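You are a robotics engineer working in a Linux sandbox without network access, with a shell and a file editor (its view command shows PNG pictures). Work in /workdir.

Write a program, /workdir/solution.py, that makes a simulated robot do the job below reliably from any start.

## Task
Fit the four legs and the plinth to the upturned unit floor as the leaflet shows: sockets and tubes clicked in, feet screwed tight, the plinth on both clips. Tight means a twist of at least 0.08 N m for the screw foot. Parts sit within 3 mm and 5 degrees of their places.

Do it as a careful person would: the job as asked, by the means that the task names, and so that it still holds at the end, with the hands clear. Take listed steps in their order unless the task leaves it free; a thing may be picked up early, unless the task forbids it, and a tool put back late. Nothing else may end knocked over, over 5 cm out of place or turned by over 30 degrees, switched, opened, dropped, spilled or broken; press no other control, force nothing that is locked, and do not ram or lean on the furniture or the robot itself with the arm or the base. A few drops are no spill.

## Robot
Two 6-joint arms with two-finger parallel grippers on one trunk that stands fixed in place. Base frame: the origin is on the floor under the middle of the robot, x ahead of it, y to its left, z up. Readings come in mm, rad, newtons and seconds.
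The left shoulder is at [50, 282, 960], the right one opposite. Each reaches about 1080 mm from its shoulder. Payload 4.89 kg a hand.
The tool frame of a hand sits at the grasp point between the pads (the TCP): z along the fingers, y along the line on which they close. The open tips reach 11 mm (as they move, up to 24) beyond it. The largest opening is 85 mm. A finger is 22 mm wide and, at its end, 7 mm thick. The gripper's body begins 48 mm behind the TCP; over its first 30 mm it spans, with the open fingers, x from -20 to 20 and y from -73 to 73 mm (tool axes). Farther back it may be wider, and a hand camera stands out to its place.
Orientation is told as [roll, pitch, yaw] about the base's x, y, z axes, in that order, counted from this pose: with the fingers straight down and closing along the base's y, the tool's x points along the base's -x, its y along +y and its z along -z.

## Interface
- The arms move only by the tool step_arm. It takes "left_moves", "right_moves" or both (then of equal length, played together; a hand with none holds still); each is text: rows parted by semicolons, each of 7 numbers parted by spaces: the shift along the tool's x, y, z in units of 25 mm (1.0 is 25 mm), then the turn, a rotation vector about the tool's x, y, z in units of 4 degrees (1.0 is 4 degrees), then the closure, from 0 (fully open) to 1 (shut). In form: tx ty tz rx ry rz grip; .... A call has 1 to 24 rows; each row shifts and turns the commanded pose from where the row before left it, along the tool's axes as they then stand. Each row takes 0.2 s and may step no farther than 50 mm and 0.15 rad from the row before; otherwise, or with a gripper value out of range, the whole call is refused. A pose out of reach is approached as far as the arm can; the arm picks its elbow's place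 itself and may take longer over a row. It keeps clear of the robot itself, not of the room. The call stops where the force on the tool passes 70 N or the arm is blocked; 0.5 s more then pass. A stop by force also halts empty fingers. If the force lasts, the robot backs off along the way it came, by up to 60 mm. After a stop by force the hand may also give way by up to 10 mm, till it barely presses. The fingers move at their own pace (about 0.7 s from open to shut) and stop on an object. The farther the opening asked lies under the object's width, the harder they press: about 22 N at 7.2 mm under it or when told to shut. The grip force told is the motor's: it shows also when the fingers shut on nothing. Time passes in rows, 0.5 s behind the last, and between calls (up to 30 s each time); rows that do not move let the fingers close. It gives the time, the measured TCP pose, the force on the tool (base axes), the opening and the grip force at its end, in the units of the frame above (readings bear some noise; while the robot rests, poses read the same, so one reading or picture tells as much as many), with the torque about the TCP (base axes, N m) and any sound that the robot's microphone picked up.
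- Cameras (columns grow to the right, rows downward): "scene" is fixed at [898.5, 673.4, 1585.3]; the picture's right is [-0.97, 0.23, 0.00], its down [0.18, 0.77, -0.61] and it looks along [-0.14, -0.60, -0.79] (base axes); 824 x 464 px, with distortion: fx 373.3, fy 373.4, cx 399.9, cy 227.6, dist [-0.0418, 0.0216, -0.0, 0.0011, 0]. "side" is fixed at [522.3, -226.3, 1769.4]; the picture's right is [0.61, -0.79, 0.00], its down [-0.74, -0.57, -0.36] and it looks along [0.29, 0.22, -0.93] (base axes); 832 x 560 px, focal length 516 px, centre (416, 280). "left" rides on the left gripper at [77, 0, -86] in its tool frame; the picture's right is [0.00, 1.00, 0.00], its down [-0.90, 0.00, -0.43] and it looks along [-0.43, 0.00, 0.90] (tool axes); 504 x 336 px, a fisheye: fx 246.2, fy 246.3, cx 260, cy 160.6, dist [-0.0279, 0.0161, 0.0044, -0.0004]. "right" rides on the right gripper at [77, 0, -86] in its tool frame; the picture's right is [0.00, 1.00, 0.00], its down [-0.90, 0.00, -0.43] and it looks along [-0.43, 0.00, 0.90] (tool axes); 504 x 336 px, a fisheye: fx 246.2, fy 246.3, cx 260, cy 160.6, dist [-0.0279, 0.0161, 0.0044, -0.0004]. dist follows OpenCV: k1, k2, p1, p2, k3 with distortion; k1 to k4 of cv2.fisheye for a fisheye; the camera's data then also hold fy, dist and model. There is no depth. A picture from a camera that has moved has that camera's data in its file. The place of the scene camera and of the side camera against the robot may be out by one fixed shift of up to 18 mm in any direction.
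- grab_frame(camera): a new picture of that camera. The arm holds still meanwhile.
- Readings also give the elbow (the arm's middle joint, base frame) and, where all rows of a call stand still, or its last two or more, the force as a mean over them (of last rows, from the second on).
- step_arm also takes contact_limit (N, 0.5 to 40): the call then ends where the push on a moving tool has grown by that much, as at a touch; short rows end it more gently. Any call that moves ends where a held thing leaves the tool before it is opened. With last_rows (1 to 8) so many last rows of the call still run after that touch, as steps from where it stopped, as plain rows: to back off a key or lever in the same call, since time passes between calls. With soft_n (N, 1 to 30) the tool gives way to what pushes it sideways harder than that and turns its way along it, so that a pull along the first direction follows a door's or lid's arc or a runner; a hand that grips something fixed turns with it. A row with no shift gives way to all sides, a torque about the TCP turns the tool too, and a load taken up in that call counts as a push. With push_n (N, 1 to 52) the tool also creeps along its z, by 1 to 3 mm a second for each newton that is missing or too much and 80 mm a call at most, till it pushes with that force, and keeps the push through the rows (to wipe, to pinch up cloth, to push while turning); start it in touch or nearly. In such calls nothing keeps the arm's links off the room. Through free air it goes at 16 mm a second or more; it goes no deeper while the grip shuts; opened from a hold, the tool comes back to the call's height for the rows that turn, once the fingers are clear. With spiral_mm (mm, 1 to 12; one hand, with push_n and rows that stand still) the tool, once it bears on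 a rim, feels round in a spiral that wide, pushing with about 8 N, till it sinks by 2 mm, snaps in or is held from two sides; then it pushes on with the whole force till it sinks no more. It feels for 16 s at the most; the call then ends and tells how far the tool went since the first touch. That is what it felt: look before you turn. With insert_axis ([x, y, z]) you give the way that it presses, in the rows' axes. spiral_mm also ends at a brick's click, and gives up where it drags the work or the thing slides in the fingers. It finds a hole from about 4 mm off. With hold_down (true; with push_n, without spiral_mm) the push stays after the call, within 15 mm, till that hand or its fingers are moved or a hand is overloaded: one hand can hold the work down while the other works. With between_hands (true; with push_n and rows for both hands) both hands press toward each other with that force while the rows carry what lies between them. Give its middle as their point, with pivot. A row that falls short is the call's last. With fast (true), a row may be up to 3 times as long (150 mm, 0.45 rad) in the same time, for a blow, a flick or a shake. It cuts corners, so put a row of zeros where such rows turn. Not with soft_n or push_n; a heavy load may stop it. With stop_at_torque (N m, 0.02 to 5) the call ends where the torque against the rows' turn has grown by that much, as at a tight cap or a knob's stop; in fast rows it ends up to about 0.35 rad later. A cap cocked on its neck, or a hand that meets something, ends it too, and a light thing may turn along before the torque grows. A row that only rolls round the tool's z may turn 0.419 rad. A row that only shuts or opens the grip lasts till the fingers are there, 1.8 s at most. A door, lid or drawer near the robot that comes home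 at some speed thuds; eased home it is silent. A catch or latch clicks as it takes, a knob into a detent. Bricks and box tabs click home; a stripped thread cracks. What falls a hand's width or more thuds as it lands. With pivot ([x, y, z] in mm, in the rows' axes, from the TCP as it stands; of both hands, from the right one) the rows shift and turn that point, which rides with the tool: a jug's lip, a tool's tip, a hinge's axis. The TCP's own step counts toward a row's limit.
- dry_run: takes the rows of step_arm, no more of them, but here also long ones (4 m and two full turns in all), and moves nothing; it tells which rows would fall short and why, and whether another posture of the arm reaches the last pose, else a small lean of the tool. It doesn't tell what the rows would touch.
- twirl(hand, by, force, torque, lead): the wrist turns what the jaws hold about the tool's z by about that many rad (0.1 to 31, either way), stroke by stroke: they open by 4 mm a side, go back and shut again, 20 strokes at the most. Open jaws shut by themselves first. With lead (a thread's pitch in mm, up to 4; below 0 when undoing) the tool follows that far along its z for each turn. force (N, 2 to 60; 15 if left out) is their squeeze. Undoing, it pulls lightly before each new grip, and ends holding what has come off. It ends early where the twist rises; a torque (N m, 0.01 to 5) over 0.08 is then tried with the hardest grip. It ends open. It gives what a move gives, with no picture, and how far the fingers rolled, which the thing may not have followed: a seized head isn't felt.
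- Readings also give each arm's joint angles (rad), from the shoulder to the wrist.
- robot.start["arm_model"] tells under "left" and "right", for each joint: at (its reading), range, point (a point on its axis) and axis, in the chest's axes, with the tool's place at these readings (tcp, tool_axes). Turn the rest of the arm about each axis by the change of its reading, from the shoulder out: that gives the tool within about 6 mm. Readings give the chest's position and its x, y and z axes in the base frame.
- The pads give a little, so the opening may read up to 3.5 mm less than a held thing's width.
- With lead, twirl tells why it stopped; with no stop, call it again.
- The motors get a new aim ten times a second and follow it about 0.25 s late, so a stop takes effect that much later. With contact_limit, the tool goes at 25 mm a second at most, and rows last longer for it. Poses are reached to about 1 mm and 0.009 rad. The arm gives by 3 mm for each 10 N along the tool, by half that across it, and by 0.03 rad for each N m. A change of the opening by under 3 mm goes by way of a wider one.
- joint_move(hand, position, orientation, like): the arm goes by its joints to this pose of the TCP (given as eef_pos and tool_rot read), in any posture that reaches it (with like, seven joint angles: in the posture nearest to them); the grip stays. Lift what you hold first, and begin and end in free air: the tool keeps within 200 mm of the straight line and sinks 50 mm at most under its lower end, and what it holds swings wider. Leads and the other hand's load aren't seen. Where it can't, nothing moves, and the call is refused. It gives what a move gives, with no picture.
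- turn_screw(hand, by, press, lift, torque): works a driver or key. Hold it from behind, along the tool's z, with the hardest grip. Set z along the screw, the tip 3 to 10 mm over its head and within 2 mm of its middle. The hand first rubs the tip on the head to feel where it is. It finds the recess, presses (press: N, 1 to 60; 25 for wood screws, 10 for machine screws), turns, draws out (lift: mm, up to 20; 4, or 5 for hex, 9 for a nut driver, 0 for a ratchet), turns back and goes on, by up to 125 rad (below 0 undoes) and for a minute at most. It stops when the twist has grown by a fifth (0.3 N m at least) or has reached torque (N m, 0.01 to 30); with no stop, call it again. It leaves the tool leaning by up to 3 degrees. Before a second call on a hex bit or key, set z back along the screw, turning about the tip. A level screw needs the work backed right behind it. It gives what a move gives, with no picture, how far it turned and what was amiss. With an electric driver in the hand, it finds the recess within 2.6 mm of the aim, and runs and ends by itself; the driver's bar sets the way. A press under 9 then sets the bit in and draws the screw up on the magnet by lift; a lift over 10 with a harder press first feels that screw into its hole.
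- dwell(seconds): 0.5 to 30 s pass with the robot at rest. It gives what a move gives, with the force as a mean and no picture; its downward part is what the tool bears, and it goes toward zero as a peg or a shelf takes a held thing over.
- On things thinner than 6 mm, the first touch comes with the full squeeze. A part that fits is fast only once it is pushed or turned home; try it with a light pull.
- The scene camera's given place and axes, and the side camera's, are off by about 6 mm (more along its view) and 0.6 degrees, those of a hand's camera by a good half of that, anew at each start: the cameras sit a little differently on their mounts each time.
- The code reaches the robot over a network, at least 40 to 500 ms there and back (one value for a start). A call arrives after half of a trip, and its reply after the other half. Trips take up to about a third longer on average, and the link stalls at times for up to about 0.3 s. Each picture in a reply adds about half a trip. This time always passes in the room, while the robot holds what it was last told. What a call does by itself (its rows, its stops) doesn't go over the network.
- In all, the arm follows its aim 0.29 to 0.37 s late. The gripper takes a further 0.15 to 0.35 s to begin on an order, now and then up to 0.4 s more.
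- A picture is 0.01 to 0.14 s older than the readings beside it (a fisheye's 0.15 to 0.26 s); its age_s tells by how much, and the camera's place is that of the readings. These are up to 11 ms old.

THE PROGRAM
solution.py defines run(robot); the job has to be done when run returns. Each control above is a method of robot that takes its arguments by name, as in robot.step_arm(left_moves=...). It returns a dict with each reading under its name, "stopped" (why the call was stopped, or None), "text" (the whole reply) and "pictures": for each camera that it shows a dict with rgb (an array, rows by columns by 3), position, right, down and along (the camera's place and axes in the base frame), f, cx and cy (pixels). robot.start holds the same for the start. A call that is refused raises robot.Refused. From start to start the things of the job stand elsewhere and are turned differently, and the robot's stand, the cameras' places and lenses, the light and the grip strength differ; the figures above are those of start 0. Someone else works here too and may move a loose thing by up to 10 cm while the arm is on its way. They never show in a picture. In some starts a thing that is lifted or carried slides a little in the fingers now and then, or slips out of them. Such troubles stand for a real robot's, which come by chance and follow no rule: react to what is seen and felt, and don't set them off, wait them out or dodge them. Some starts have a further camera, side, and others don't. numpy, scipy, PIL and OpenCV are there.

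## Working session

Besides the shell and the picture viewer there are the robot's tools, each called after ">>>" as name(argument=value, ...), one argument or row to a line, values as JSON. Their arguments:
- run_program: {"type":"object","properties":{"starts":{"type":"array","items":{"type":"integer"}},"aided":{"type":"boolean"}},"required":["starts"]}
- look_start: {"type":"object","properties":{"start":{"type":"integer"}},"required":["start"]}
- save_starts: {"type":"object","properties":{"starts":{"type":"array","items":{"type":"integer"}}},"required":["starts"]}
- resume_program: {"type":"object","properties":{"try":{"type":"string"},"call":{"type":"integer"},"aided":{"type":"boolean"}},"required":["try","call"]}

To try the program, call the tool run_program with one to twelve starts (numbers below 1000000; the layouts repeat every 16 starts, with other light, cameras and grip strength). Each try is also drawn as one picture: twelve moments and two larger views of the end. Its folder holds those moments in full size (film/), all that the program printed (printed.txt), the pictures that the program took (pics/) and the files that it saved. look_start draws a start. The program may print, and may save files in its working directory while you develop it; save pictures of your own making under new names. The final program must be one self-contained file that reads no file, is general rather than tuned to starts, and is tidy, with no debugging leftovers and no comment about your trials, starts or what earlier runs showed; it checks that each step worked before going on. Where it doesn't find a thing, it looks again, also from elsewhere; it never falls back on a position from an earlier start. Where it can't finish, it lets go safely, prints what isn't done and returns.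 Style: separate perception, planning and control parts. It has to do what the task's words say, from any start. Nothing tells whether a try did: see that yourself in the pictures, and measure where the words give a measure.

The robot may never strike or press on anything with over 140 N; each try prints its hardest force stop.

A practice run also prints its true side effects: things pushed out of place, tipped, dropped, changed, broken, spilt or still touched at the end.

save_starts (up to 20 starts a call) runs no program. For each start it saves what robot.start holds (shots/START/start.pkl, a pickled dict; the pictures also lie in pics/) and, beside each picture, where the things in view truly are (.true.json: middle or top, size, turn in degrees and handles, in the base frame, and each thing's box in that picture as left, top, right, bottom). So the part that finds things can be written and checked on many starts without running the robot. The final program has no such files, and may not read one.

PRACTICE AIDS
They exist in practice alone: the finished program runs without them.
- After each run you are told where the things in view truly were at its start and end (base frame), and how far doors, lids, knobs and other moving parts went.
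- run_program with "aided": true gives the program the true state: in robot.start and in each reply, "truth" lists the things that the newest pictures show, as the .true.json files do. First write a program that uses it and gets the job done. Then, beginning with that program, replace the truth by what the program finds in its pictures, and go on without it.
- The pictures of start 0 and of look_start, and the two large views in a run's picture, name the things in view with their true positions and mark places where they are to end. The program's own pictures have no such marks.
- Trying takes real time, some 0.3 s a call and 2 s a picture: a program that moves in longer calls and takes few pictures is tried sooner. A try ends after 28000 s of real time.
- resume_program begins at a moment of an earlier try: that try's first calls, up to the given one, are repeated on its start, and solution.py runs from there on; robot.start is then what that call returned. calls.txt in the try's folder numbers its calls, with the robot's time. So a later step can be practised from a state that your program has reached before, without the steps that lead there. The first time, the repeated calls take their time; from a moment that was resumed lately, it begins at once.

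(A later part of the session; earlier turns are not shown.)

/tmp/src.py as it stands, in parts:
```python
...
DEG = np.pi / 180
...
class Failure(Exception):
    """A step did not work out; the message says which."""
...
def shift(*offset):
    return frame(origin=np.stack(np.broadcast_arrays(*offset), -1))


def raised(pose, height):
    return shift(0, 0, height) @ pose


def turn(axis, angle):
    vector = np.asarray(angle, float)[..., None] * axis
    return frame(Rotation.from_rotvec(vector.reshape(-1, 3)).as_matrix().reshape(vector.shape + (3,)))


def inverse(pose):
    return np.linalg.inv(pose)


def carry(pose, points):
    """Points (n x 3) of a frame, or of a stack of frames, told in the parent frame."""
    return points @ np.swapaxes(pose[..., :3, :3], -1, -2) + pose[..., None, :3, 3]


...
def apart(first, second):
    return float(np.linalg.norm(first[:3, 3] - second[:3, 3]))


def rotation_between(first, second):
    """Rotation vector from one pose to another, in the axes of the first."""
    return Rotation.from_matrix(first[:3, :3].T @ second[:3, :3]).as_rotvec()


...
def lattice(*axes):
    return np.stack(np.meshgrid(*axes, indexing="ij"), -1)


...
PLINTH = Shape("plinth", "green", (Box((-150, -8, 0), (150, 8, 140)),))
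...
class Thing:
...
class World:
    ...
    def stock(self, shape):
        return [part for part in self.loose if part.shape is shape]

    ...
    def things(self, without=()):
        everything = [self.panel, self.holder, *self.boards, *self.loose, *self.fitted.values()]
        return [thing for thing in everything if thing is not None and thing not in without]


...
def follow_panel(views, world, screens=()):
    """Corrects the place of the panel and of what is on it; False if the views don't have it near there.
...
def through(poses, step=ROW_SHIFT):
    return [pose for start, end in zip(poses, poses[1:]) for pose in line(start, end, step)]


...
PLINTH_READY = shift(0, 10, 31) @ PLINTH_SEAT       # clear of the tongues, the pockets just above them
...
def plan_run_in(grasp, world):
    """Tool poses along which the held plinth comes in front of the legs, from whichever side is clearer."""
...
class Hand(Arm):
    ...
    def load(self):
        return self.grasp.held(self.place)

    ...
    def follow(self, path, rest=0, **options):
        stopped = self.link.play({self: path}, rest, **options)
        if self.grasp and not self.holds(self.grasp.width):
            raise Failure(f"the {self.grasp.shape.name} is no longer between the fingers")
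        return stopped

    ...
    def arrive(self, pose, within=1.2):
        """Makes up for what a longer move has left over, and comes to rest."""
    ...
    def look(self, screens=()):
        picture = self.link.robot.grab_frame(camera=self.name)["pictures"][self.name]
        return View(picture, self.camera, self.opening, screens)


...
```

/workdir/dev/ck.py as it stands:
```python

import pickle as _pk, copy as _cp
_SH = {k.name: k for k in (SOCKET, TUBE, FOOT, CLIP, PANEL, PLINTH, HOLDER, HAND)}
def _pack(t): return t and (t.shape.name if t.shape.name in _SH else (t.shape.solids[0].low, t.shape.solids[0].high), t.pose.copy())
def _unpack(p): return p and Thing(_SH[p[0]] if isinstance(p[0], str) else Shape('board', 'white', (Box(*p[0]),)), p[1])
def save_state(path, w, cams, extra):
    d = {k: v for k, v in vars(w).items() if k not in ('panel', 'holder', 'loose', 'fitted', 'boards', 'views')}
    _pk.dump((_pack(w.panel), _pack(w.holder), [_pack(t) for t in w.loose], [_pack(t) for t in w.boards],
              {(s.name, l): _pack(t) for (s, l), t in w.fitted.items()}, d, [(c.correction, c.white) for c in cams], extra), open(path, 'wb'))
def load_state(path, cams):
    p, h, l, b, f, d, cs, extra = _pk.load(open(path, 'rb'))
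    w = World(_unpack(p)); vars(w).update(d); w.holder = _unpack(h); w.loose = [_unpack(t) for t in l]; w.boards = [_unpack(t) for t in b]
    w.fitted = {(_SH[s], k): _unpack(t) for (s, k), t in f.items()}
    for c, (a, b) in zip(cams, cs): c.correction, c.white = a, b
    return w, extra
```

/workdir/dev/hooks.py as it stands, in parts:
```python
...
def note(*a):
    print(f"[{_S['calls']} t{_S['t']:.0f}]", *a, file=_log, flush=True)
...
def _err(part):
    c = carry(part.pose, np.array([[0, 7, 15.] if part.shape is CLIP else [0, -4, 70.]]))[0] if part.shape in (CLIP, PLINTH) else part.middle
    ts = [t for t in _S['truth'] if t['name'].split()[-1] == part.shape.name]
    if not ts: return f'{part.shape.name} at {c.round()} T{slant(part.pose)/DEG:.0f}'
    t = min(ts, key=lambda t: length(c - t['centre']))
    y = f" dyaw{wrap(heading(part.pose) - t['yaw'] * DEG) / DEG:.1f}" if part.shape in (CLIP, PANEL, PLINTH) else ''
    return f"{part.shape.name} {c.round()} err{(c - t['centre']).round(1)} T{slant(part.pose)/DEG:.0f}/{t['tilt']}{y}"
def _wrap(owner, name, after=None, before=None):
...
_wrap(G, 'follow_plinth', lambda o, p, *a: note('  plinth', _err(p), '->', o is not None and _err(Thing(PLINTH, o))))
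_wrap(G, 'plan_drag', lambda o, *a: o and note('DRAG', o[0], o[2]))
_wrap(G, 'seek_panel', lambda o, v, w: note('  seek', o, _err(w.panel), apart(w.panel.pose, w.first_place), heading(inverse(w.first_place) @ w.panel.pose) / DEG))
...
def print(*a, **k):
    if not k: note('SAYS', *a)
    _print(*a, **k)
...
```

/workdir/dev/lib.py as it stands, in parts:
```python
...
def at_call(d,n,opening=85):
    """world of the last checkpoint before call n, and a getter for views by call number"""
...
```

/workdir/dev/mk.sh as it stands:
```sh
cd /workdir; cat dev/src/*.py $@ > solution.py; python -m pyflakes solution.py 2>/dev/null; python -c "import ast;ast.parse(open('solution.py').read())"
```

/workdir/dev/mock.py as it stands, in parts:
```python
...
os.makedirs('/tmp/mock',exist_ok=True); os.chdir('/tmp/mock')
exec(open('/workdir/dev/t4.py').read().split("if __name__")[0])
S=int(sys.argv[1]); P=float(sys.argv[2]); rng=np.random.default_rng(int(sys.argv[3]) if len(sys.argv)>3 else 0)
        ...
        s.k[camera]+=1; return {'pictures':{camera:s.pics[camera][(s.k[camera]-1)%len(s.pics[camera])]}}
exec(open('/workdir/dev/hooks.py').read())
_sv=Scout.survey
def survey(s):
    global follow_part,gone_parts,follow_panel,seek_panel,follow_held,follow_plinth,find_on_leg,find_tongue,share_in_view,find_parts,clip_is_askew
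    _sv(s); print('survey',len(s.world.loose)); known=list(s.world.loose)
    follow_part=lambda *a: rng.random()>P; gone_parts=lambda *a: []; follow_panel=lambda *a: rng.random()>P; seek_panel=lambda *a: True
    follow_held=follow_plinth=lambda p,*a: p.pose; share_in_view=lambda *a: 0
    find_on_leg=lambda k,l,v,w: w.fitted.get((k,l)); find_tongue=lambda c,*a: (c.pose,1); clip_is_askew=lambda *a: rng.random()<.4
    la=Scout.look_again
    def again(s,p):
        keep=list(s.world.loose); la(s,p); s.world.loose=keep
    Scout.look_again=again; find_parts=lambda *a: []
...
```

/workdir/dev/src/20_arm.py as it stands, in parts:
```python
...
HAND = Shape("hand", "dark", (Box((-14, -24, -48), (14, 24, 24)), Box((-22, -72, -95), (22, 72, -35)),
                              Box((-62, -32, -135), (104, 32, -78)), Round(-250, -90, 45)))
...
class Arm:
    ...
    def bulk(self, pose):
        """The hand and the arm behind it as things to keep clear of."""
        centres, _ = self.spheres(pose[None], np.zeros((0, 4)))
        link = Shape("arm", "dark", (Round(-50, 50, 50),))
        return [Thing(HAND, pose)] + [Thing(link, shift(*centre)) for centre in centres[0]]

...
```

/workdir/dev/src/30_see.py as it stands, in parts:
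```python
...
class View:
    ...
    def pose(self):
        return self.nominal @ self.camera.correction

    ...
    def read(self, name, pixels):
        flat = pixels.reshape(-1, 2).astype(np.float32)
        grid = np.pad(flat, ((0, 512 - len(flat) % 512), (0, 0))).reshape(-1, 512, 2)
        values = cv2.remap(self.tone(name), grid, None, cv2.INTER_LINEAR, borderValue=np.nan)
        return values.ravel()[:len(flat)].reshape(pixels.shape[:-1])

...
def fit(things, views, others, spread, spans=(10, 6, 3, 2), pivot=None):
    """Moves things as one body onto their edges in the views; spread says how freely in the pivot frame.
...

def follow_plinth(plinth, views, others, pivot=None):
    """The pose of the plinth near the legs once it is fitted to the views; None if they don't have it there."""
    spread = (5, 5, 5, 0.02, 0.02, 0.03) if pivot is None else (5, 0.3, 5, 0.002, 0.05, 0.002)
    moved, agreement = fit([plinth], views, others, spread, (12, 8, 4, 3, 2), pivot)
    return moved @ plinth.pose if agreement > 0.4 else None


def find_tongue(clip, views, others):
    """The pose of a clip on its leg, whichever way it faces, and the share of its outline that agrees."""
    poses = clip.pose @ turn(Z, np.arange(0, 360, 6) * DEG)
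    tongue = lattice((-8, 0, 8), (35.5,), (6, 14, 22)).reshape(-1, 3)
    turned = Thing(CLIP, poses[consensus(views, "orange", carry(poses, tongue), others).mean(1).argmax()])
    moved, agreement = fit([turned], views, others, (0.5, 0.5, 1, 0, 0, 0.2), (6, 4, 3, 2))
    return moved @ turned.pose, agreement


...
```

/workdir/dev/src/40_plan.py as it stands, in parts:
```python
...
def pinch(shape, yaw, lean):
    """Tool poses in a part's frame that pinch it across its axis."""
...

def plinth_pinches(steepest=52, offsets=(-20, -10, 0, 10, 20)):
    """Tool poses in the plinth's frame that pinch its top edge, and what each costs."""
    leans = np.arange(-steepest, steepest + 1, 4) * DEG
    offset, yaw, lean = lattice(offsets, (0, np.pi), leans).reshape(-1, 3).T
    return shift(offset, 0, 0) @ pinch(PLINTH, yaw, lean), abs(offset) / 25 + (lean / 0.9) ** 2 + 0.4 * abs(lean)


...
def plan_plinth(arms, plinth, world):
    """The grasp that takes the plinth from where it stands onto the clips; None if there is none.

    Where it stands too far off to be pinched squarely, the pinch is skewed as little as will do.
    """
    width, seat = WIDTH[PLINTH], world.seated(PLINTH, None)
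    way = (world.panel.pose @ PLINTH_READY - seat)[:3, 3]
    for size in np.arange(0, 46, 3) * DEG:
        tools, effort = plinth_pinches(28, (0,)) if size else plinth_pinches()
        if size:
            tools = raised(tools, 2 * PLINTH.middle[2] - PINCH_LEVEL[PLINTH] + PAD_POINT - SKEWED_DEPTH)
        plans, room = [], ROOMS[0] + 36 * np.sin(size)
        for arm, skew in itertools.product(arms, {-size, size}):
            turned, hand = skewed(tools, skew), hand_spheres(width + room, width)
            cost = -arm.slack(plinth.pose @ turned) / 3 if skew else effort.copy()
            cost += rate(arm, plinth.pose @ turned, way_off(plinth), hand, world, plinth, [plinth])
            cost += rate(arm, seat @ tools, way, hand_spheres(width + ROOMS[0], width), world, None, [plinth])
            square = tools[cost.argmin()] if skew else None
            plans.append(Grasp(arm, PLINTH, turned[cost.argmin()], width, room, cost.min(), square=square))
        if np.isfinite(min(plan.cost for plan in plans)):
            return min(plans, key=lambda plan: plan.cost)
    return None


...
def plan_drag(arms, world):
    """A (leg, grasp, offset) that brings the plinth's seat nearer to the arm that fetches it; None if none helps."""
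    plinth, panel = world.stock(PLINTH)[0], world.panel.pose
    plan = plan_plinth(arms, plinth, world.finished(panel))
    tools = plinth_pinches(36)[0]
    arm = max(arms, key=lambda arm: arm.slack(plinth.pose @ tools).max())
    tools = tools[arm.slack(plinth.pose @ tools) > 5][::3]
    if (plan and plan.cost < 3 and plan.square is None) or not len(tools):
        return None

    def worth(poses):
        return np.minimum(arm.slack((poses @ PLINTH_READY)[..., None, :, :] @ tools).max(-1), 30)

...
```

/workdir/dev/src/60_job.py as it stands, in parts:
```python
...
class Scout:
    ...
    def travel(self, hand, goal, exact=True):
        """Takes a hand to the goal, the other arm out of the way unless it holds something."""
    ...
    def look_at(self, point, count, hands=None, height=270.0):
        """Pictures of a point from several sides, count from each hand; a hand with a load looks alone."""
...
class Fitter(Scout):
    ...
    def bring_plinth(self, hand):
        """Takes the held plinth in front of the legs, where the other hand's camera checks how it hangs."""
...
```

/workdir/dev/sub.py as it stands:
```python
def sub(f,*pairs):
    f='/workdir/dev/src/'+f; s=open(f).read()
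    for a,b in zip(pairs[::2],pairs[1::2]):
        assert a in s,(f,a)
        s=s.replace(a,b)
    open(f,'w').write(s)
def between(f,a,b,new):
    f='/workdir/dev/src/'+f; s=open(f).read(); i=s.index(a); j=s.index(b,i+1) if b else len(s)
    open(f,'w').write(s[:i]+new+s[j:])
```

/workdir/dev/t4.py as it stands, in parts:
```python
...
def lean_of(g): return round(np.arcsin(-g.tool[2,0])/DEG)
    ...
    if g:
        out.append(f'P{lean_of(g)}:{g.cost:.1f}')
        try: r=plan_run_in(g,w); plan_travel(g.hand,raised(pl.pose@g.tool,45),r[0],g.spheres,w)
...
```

```bash
cd /workdir; python - <<'E'
exec(open('/workdir/dev/sub.py').read())
sub('40_plan.py','''def plinth_pinches(steepest=52, offsets=(-20, -10, 0, 10, 20)):
    """Tool poses in the plinth's frame that pinch its top edge, and what each costs."""
    leans = np.arange(-steepest, steepest + 1, 4) * DEG
    offset, yaw, lean = lattice(offsets, (0, np.pi), leans).reshape(-1, 3).T
    return shift(offset, 0, 0) @ pinch(PLINTH, yaw, lean), abs(offset) / 25 + (lean / 0.9) ** 2 + 0.4 * abs(lean)
''','''def plinth_pinches(steepest=52, offsets=(-20, -10, 0, 10, 20), depths=(0, 12)):
    """Tool poses in the plinth's frame that pinch its top edge, and what each costs; a deep pinch is the safer."""
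    leans = np.arange(-steepest, steepest + 1, 4) * DEG
    depth, offset, yaw, lean = lattice(depths, offsets, (0, np.pi), leans).reshape(-1, 4).T
    effort = abs(offset) / 25 + (lean / 0.9) ** 2 + 0.4 * abs(lean) + (max(depths) - depth) / 12
    return shift(offset, 0, -depth) @ pinch(PLINTH, yaw, lean), effort
''',"plinth_pinches(28, (0,)) if size","plinth_pinches(28, (0,), (0,)) if size")
between('30_see.py','def follow_plinth','def find_tongue','''def follow_plinth(plinth, views, others):
    """The pose of the hanging plinth once it is fitted to the views; None if they don't have it there."""
    moved, agreement = fit([plinth], views, others, (5, 5, 5, 0.02, 0.02, 0.03), (12, 8, 4, 3, 2))
    return moved @ plinth.pose if agreement > 0.4 else None


def follow_held_plinth(plinth, tool, views, others):
    """The pose of the held plinth, which may have sunk and swung between the pads; None if it isn't seen there."""
    best, most = None, 0.4
    for drop, swung in itertools.product((0, 12, 24, 36), (0, -0.1, 0.1)):
        guess = Thing(PLINTH, raised(tool @ turn(Y, swung) @ inverse(tool) @ plinth.pose, -drop))
        moved, agreement = fit([guess], views, others, (5, 0.3, 5, 0.002, 0.05, 0.002), (12, 8, 4, 3, 2), tool)
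        if agreement > most + 0.05 * (best is not None):
            best, most = moved @ guess.pose, agreement
    return best


''')
E
cat > /tmp/tp.py <<'E'
exec(open('/workdir/dev/lib.py').read())
for d in sorted(glob.glob('/workdir/runs/033_start*')):
    d=os.path.basename(d); L=open(f'/workdir/runs/{d}/log.txt').read().split('\n')
    i=[k for k,l in enumerate(L) if 'PICK plinth' in l][0]
    n0=int(L[i].split()[0][1:]); sees=[int(l.split()[0][1:]) for l in L[i:i+5] if 'see ' in l]
    w,get=at_call(d,n0+1); pl=w.stock(PLINTH)[0]
    v=get(sees[-1],32); out=[]
    for drop,sw in ((0,0),(10,0),(28,0),(20,.1)):
        g=Thing(PLINTH,raised(v.tool@turn(Y,sw)@inverse(v.tool)@pl.pose,drop)); t0=time.time()
        p=follow_held_plinth(g,v.tool,[v],w.things([pl]))
        out.append('None' if p is None else f"{(inverse(pl.pose)@Thing(PLINTH,p).pose@shift(0,0,128))[:3,3]-(0,0,128)} {rotation_between(pl.pose,p)[1]/DEG:.1f}")
    print(d,' | '.join(out),f'{time.time()-t0:.1f}s')
E
python /tmp/tp.py
```

```text
033_start186 [-0. -0. -0.] -0.0 | [-0.  -0.  -0.3] -0.2 | [ 2.3 -0.  -0. ] -0.0 | [-5.4 -0.1 -0.6] -0.3 0.1s
033_start307 [ 0.3 -0.4 -2. ] 0.3 | [ 0.1 -0.5 -0. ] 0.6 | [-0.3 -0.5  1. ] 1.3 | [ 2.2 -0.5  1.2] 1.6 0.1s
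033_start325 [-4.3 -0.3 -2.7] -0.7 | [-0.  -0.2 -2.3] 0.4 | [ 1.  -0.3 -2. ] 0.4 | [-6.  -0.4 -2.1] -0.7 0.1s
033_start347 [-0.4 -0.3 -0.5] 0.2 | [-0.1 -0.2  0.6] -0.2 | [-0.6 -0.4  1.3] 1.4 | [ 1.9 -0.1  1.4] -0.3 0.1s
033_start367 [-0.  -0.3 -0.2] 0.4 | [-0.1 -0.4 -0.3] 0.3 | [-0.1 -0.4  0.2] 0.6 | [ 2.1 -0.3 -1.1] -0.3 0.1s
033_start382 [-0.8 -0.5 -1.5] 0.3 | [-0.7 -0.5 -2.1] 0.0 | [-1.  -0.5 -0.4] 0.8 | [ 0.9 -0.5  1.8] 2.2 0.1s
033_start393 [-0.3  0.6 -1.2] -0.0 | [ 0.5  1.1 -3.5] 0.4 | [ 2.3 -1.4  6.1] -0.3 | [ 6.3 -2.4 11.6] 0.1 0.1s
033_start400 [ 0.1 -0.1 -4.1] 0.2 | [-0.4 -0.3 -1. ] -1.5 | [ 0.6 -0.2 -0. ] -1.5 | [ 2.7 -0.3 -0.4] -1.3 0.1s
033_start417 [-1.2 -0.7  0.5] 0.1 | [-1.3 -0.7  0.6] 0.4 | [-1.6 -0.6  1.8] 0.9 | [ 0.8 -0.7  0.7] 0.1 0.1s
033_start434 [-2.4 -0.3 -1.7] -0.8 | [-0.5 -0.4 -0.6] -0.0 | [ 0.1 -0.4 -0.5] -0.0 | [-0.5 -0.3 -1.3] -0.5 0.1s
033_start455 [ 0.2 -0.3 -0.5] -0.0 | [ 0.2 -0.1  0.5] -0.6 | [ 1.3 -0.2 -0.1] 0.4 | [ 2.2 -0.3 -0.4] 0.0 0.1s
033_start476 [-0.4 -0.3 -0.4] -1.1 | [-0.5 -0.3 -0.7] -1.1 | [ 0.  -0.1  0.9] -1.2 | [-6.  -0.4 -1.1] -1.0 0.1s
```

```bash
cd /workdir; python - <<'E'
exec(open('/workdir/dev/sub.py').read())
between('60_job.py','    def bring_plinth','    def hang_plinth','''    def bring_plinth(self, hand):
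        """Takes the held plinth in front of the legs, where the other hand's camera checks how it hangs."""
        world, grasp, other = self.world, hand.grasp, self.other(hand)
        if apart(hand.load.pose, world.panel.pose @ PLINTH_READY) > 45:
            self.travel(hand, plan_run_in(grasp, world)[0], exact=False)
            pose = follow_held_plinth(hand.load, hand.place, [hand.look()], world.things())
            if pose is not None and hand.load.pose[2, 3] - pose[2, 3] > 8:
                grasp.tool = inverse(pose) @ hand.place
            if hand.follow(through([hand.place] + plan_run_in(grasp, world), 20), contact_limit=6):
                raise Failure("the plinth met something on its way to the legs")
        hand.arrive(world.panel.pose @ PLINTH_READY @ grasp.tool)
        views = self.look_at(carry(world.panel.pose, np.array([[0, 100, 70.0]]))[0], 3, [other])
        self.active = hand
        if not follow_panel(views, world, other.partner):
            raise Failure("the panel is not where it was")
        pose = follow_held_plinth(hand.load, hand.place, views, world.things() + hand.bulk(hand.place))
        if pose is None:
            raise Failure("the plinth is not to be seen in the hand")
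        grasp.tool = inverse(pose) @ hand.place
        hand.arrive(world.panel.pose @ PLINTH_READY @ grasp.tool, 0.8)

''')
E
cat > /tmp/tp2.py <<'E'
exec(open('/workdir/dev/lib.py').read())
for d in sorted(glob.glob('/workdir/runs/033_start*')):
    d=os.path.basename(d); L=open(f'/workdir/runs/{d}/log.txt').read().split('\n')
    i=[k for k,l in enumerate(L) if 'PICK plinth' in l][0]
    j=[k for k,l in enumerate(L) if '  plinth plinth' in l][0]
    n0=int(L[i].split()[0][1:]); n1=int(L[j].split()[0][1:])
    w,get=at_call(d,n0+1); pl=w.stock(PLINTH)[0]; w.loose=[]
    cs=[c for c in get.calls if c<=n1]; views=[get(c) for c in cs[-3:]]
    sees=[int(l.split()[0][1:]) for l in L[i:i+5] if 'see ' in l]
    tool0=inverse(pl.pose)@get(sees[-1]).tool
    P=w.panel.pose@PLINTH_READY; tool=P@tool0; out=[]
    for drop in (0,15):
        t0=time.time(); p=follow_held_plinth(Thing(PLINTH,raised(P,drop)),raised(tool,0),views,w.things()+[Thing(HAND,tool)])
        out.append('None' if p is None else f"{(inverse(P)@p@shift(0,0,70))[:3,3]-(0,0,70)} {rotation_between(P,p)[1]/DEG:.1f}")
    print(d,' | '.join(out),f'{time.time()-t0:.1f}s',L[j].split('err',1)[1][:100])
E
python /tmp/tp2.py
```

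```text
033_start186 [-0.1  0.1  0.2] 0.2 | [-0.1  0.1  0.4] 0.1 0.4s [-0.5 -0.6 -1.2] T0/0 dyaw0.1 -> plinth [935.  25. 840.] err[-0.3 -0.8 -0.8] T0/0 dyaw0.1
033_start307 [-0.8  0.5 -0.8] -0.1 | [-0.8  0.6 -0.9] -0.1 0.4s [-0.4 -1.1 -0.2] T0/0 dyaw0.1 -> plinth [837. -24. 841.] err[-0.4 -0.6  0.7] T0/0 dyaw0.1
033_start325 [-2.4  0.2  1. ] 0.0 | [-2.5  0.1  1.1] -0.0 0.4s [-0.2 -0.7 -0.2] T0/0 dyaw0.4 -> plinth [884.   2. 842.] err[-0.4  0.5  0.5] T0/0 dyaw0.5
033_start347 [1.9 0.2 1.8] 0.2 | [2.  0.1 2.5] 0.4 0.4s [ 0.2  1.7 -2. ] T0/0 dyaw-0.3 -> plinth [903. -15. 842.] err[ 0.5 -0.4 -0.2] T0/0 dyaw-0.3
033_start367 [-1.1  0.5  0.3] 0.3 | [-1.2  0.4  0.6] -0.2 0.4s [-0.2 -1.4 -0.9] T0/1 dyaw0.0 -> plinth [883.   1. 842.] err[-0.1 -0.6  1.2] T1/1 dyaw-0.0
033_start382 [-0.6  0.2  1.4] -0.2 | [-0.6  0.3  1.4] -0.2 0.4s [-0.2 -0.4  0.3] T0/0 dyaw0.5 -> plinth [ 731. -107.  841.] err[ 0.  -0.5  0.4] T0/0 dyaw0.5
033_start393 [ 0.1  0.9 -1. ] 0.1 | [ 0.3  1.8 -0.1] 0.1 0.4s [-0.5 -0.3  0.3] T0/1 dyaw0.4 -> plinth [655.  52. 840.] err[ 0.1 -0.2 -0.1] T0/1 dyaw0.4
033_start400 [ -3.    0.  -29.3] -0.4 | [ -3.    0.  -29.2] -0.5 0.4s [-0.5 -2.2 28.1] T0/0 dyaw-0.0 -> False
033_start417 [-1.2  0.2  2.4] 0.1 | [-1.2  0.1  2.6] 0.1 0.4s [ 0.  -1.7  0.2] T0/0 dyaw-0.0 -> plinth [834.   2. 841.] err[ 0.1 -0.4  1.2] T0/0 dyaw-0.0
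033_start434 [2.1 0.2 0.5] -0.6 | [2.  0.2 0.9] -0.5 0.4s [-0.2  0.9 -0.9] T0/0 dyaw-0.2 -> plinth [925.  13. 840.] err[-0.3 -0.3 -0.8] T1/0 dyaw-0.2
033_start455 [-0.9  0.4 -3.2] 1.1 | [-0.7  0.3 -3. ] 1.2 0.4s [-0.  -0.7  4. ] T0/0 dyaw0.1 -> plinth [883.   1. 837.] err[ 0.3 -0.1  1. ] T1/0 dyaw0.0
033_start476 [-0.6  0.2  1.4] 0.2 | [-0.6  0.2  1.5] 0.2 0.4s [-0.2 -0.6 -1.5] T0/0 dyaw0.4 -> plinth [919.  -5. 841.] err[-0.1 -0.1 -0.9] T0/0 dyaw0.4
```

```bash
cd /workdir; sed -i 's/follow_held=follow_plinth=lambda/follow_held=follow_plinth=follow_held_plinth=lambda/; s/follow_held,follow_plinth,find_on_leg/follow_held,follow_plinth,follow_held_plinth,find_on_leg/' dev/mock.py
python - <<'E'
s=open('/workdir/dev/hooks.py').read()
s=s.replace("_wrap(G, 'plan_drag'","_wrap(G, 'follow_held_plinth', lambda o, p, t, v, *a: note('  heldplinth', len(v), _err(p), '->', o is not None and (_err(Thing(PLINTH, o)), (o - p.pose)[:3, 3].round(1))))\n_wrap(G, 'plan_drag'")
open('/workdir/dev/hooks.py','w').write(s)
E
python dev/shadow.py; ls runs/033_start400 | grep -v '^ck'; cat runs/033_start400/printed.txt | tail -5
(python dev/t4.py 0 1 2 3 4 6 > /tmp/t4a.txt 2>&1) &
python dev/t4.py 7 8 9 10 13 14 > /tmp/t4b.txt 2>&1; wait; cat /tmp/t4a.txt /tmp/t4b.txt
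```

```text
unused set() []
long lines []
calls.txt
film
film.png
log.txt
pics
printed.txt
solution.py
Setback: the plinth is not to be seen in the hand
Setback: the plinth is not to be seen in the hand
Setback: the plinth is not to be seen in the hand
Setback: the plinth is no longer between the fingers
Done: the four legs and the plinth are fitted.
0 17s DRAG1r[-36. -21.]->20mm,-11deg (l12,150) P28:2.7
1 21s P12:0.8
2 17s DRAG3r[-35.   9.]->22mm,-8deg tl+48:2.6 P28:2.6
3 18s sr+48:2.1 P8:0.8
4 20s DRAG3l[-52.  30.]->30mm,-15deg DRAG2l[23.  6.]->21mm,-21deg P32:3.3
6 17s DRAG1r[-23.  -6.]->13mm,-6deg P28:2.5
7 17s P24:1.7
8 18s DRAG1r[-35.  -9.]->21mm,-9deg tl+48:2.1 P24:2.3
9 23s P-20:-1.7
10 16s DRAG0l[ 15. -26.]->16mm,-7deg tl+40:2.2 (l6,172) P36:4.1
13 19s DRAG1l[-12.  -3.]->7mm,-3deg P28:2.6
14 19s RELAY tube[816. 396.]->[ 660. -260.] RELAY tube[965. 154.]->[920. 120.] RELAY tube[808. 303.]->[ 880. -180.] sl+48:2.6 P0:0.6
```

```bash
cd /workdir; python - <<'E'
exec(open('/workdir/dev/sub.py').read())
sub('40_plan.py',"tools = plinth_pinches(36)[0]","tools = plinth_pinches(36, depths=(0,))[0]")
s=open('/workdir/dev/t4.py').read()
s=s.replace("f'P{lean_of(g)}:{g.cost:.1f}'","f'P{lean_of(g)}:{g.cost:.1f}z{g.tool[2,3]:.0f}'")
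open('/workdir/dev/t4.py','w').write(s)
E
(python dev/t4.py 0 1 2 3 4 6 > /tmp/t4a.txt 2>&1) &
python dev/t4.py 7 8 9 10 13 14 > /tmp/t4b.txt 2>&1; wait; cat /tmp/t4a.txt /tmp/t4b.txt; python dev/mock.py 10 0.02 1 | tail -3; grep -c CRASH /tmp/mock/log.txt
```

```text
0 18s DRAG3l[-41.  11.]->28mm,-9deg P28:2.6z126
1 21s P12:0.8z127
2 17s DRAG3r[-35.   9.]->22mm,-8deg tl+48:2.6 P28:2.6z126
3 17s sr+48:2.1 P8:0.8z127
4 19s DRAG3l[-52.  30.]->30mm,-15deg DRAG2l[23.  6.]->21mm,-21deg DRAG0l[-12.  -3.]->29mm,-20deg P28:2.7z126
6 16s DRAG1r[-23.  -6.]->13mm,-6deg P28:2.5z126
7 17s P24:1.7z126
8 18s DRAG3r[-35.   9.]->20mm,-9deg tl+48:2.1 (l6,165) P24:2.2z126
9 23s P-20:-1.7z138
10 15s DRAG0l[ 15. -26.]->16mm,-7deg tl+40:2.2 (l6,172) P36:4.1z137
13 17s DRAG1r[-16.  -9.]->8mm,-5deg P28:2.4z126
14 19s RELAY tube[816. 396.]->[ 660. -260.] RELAY tube[965. 154.]->[920. 120.] RELAY tube[808. 303.]->[ 880. -180.] sl+48:2.6 P0:0.6z127
Setback: heard a thud
Done: the four legs and the plinth are fitted.
sim 1572s cpu 29s 869
0
```

```bash
cd /workdir; python dev/shadow.py; bash dev/mk.sh dev/ck.py dev/hooks.py
```

```text
unused set() []
long lines []
```

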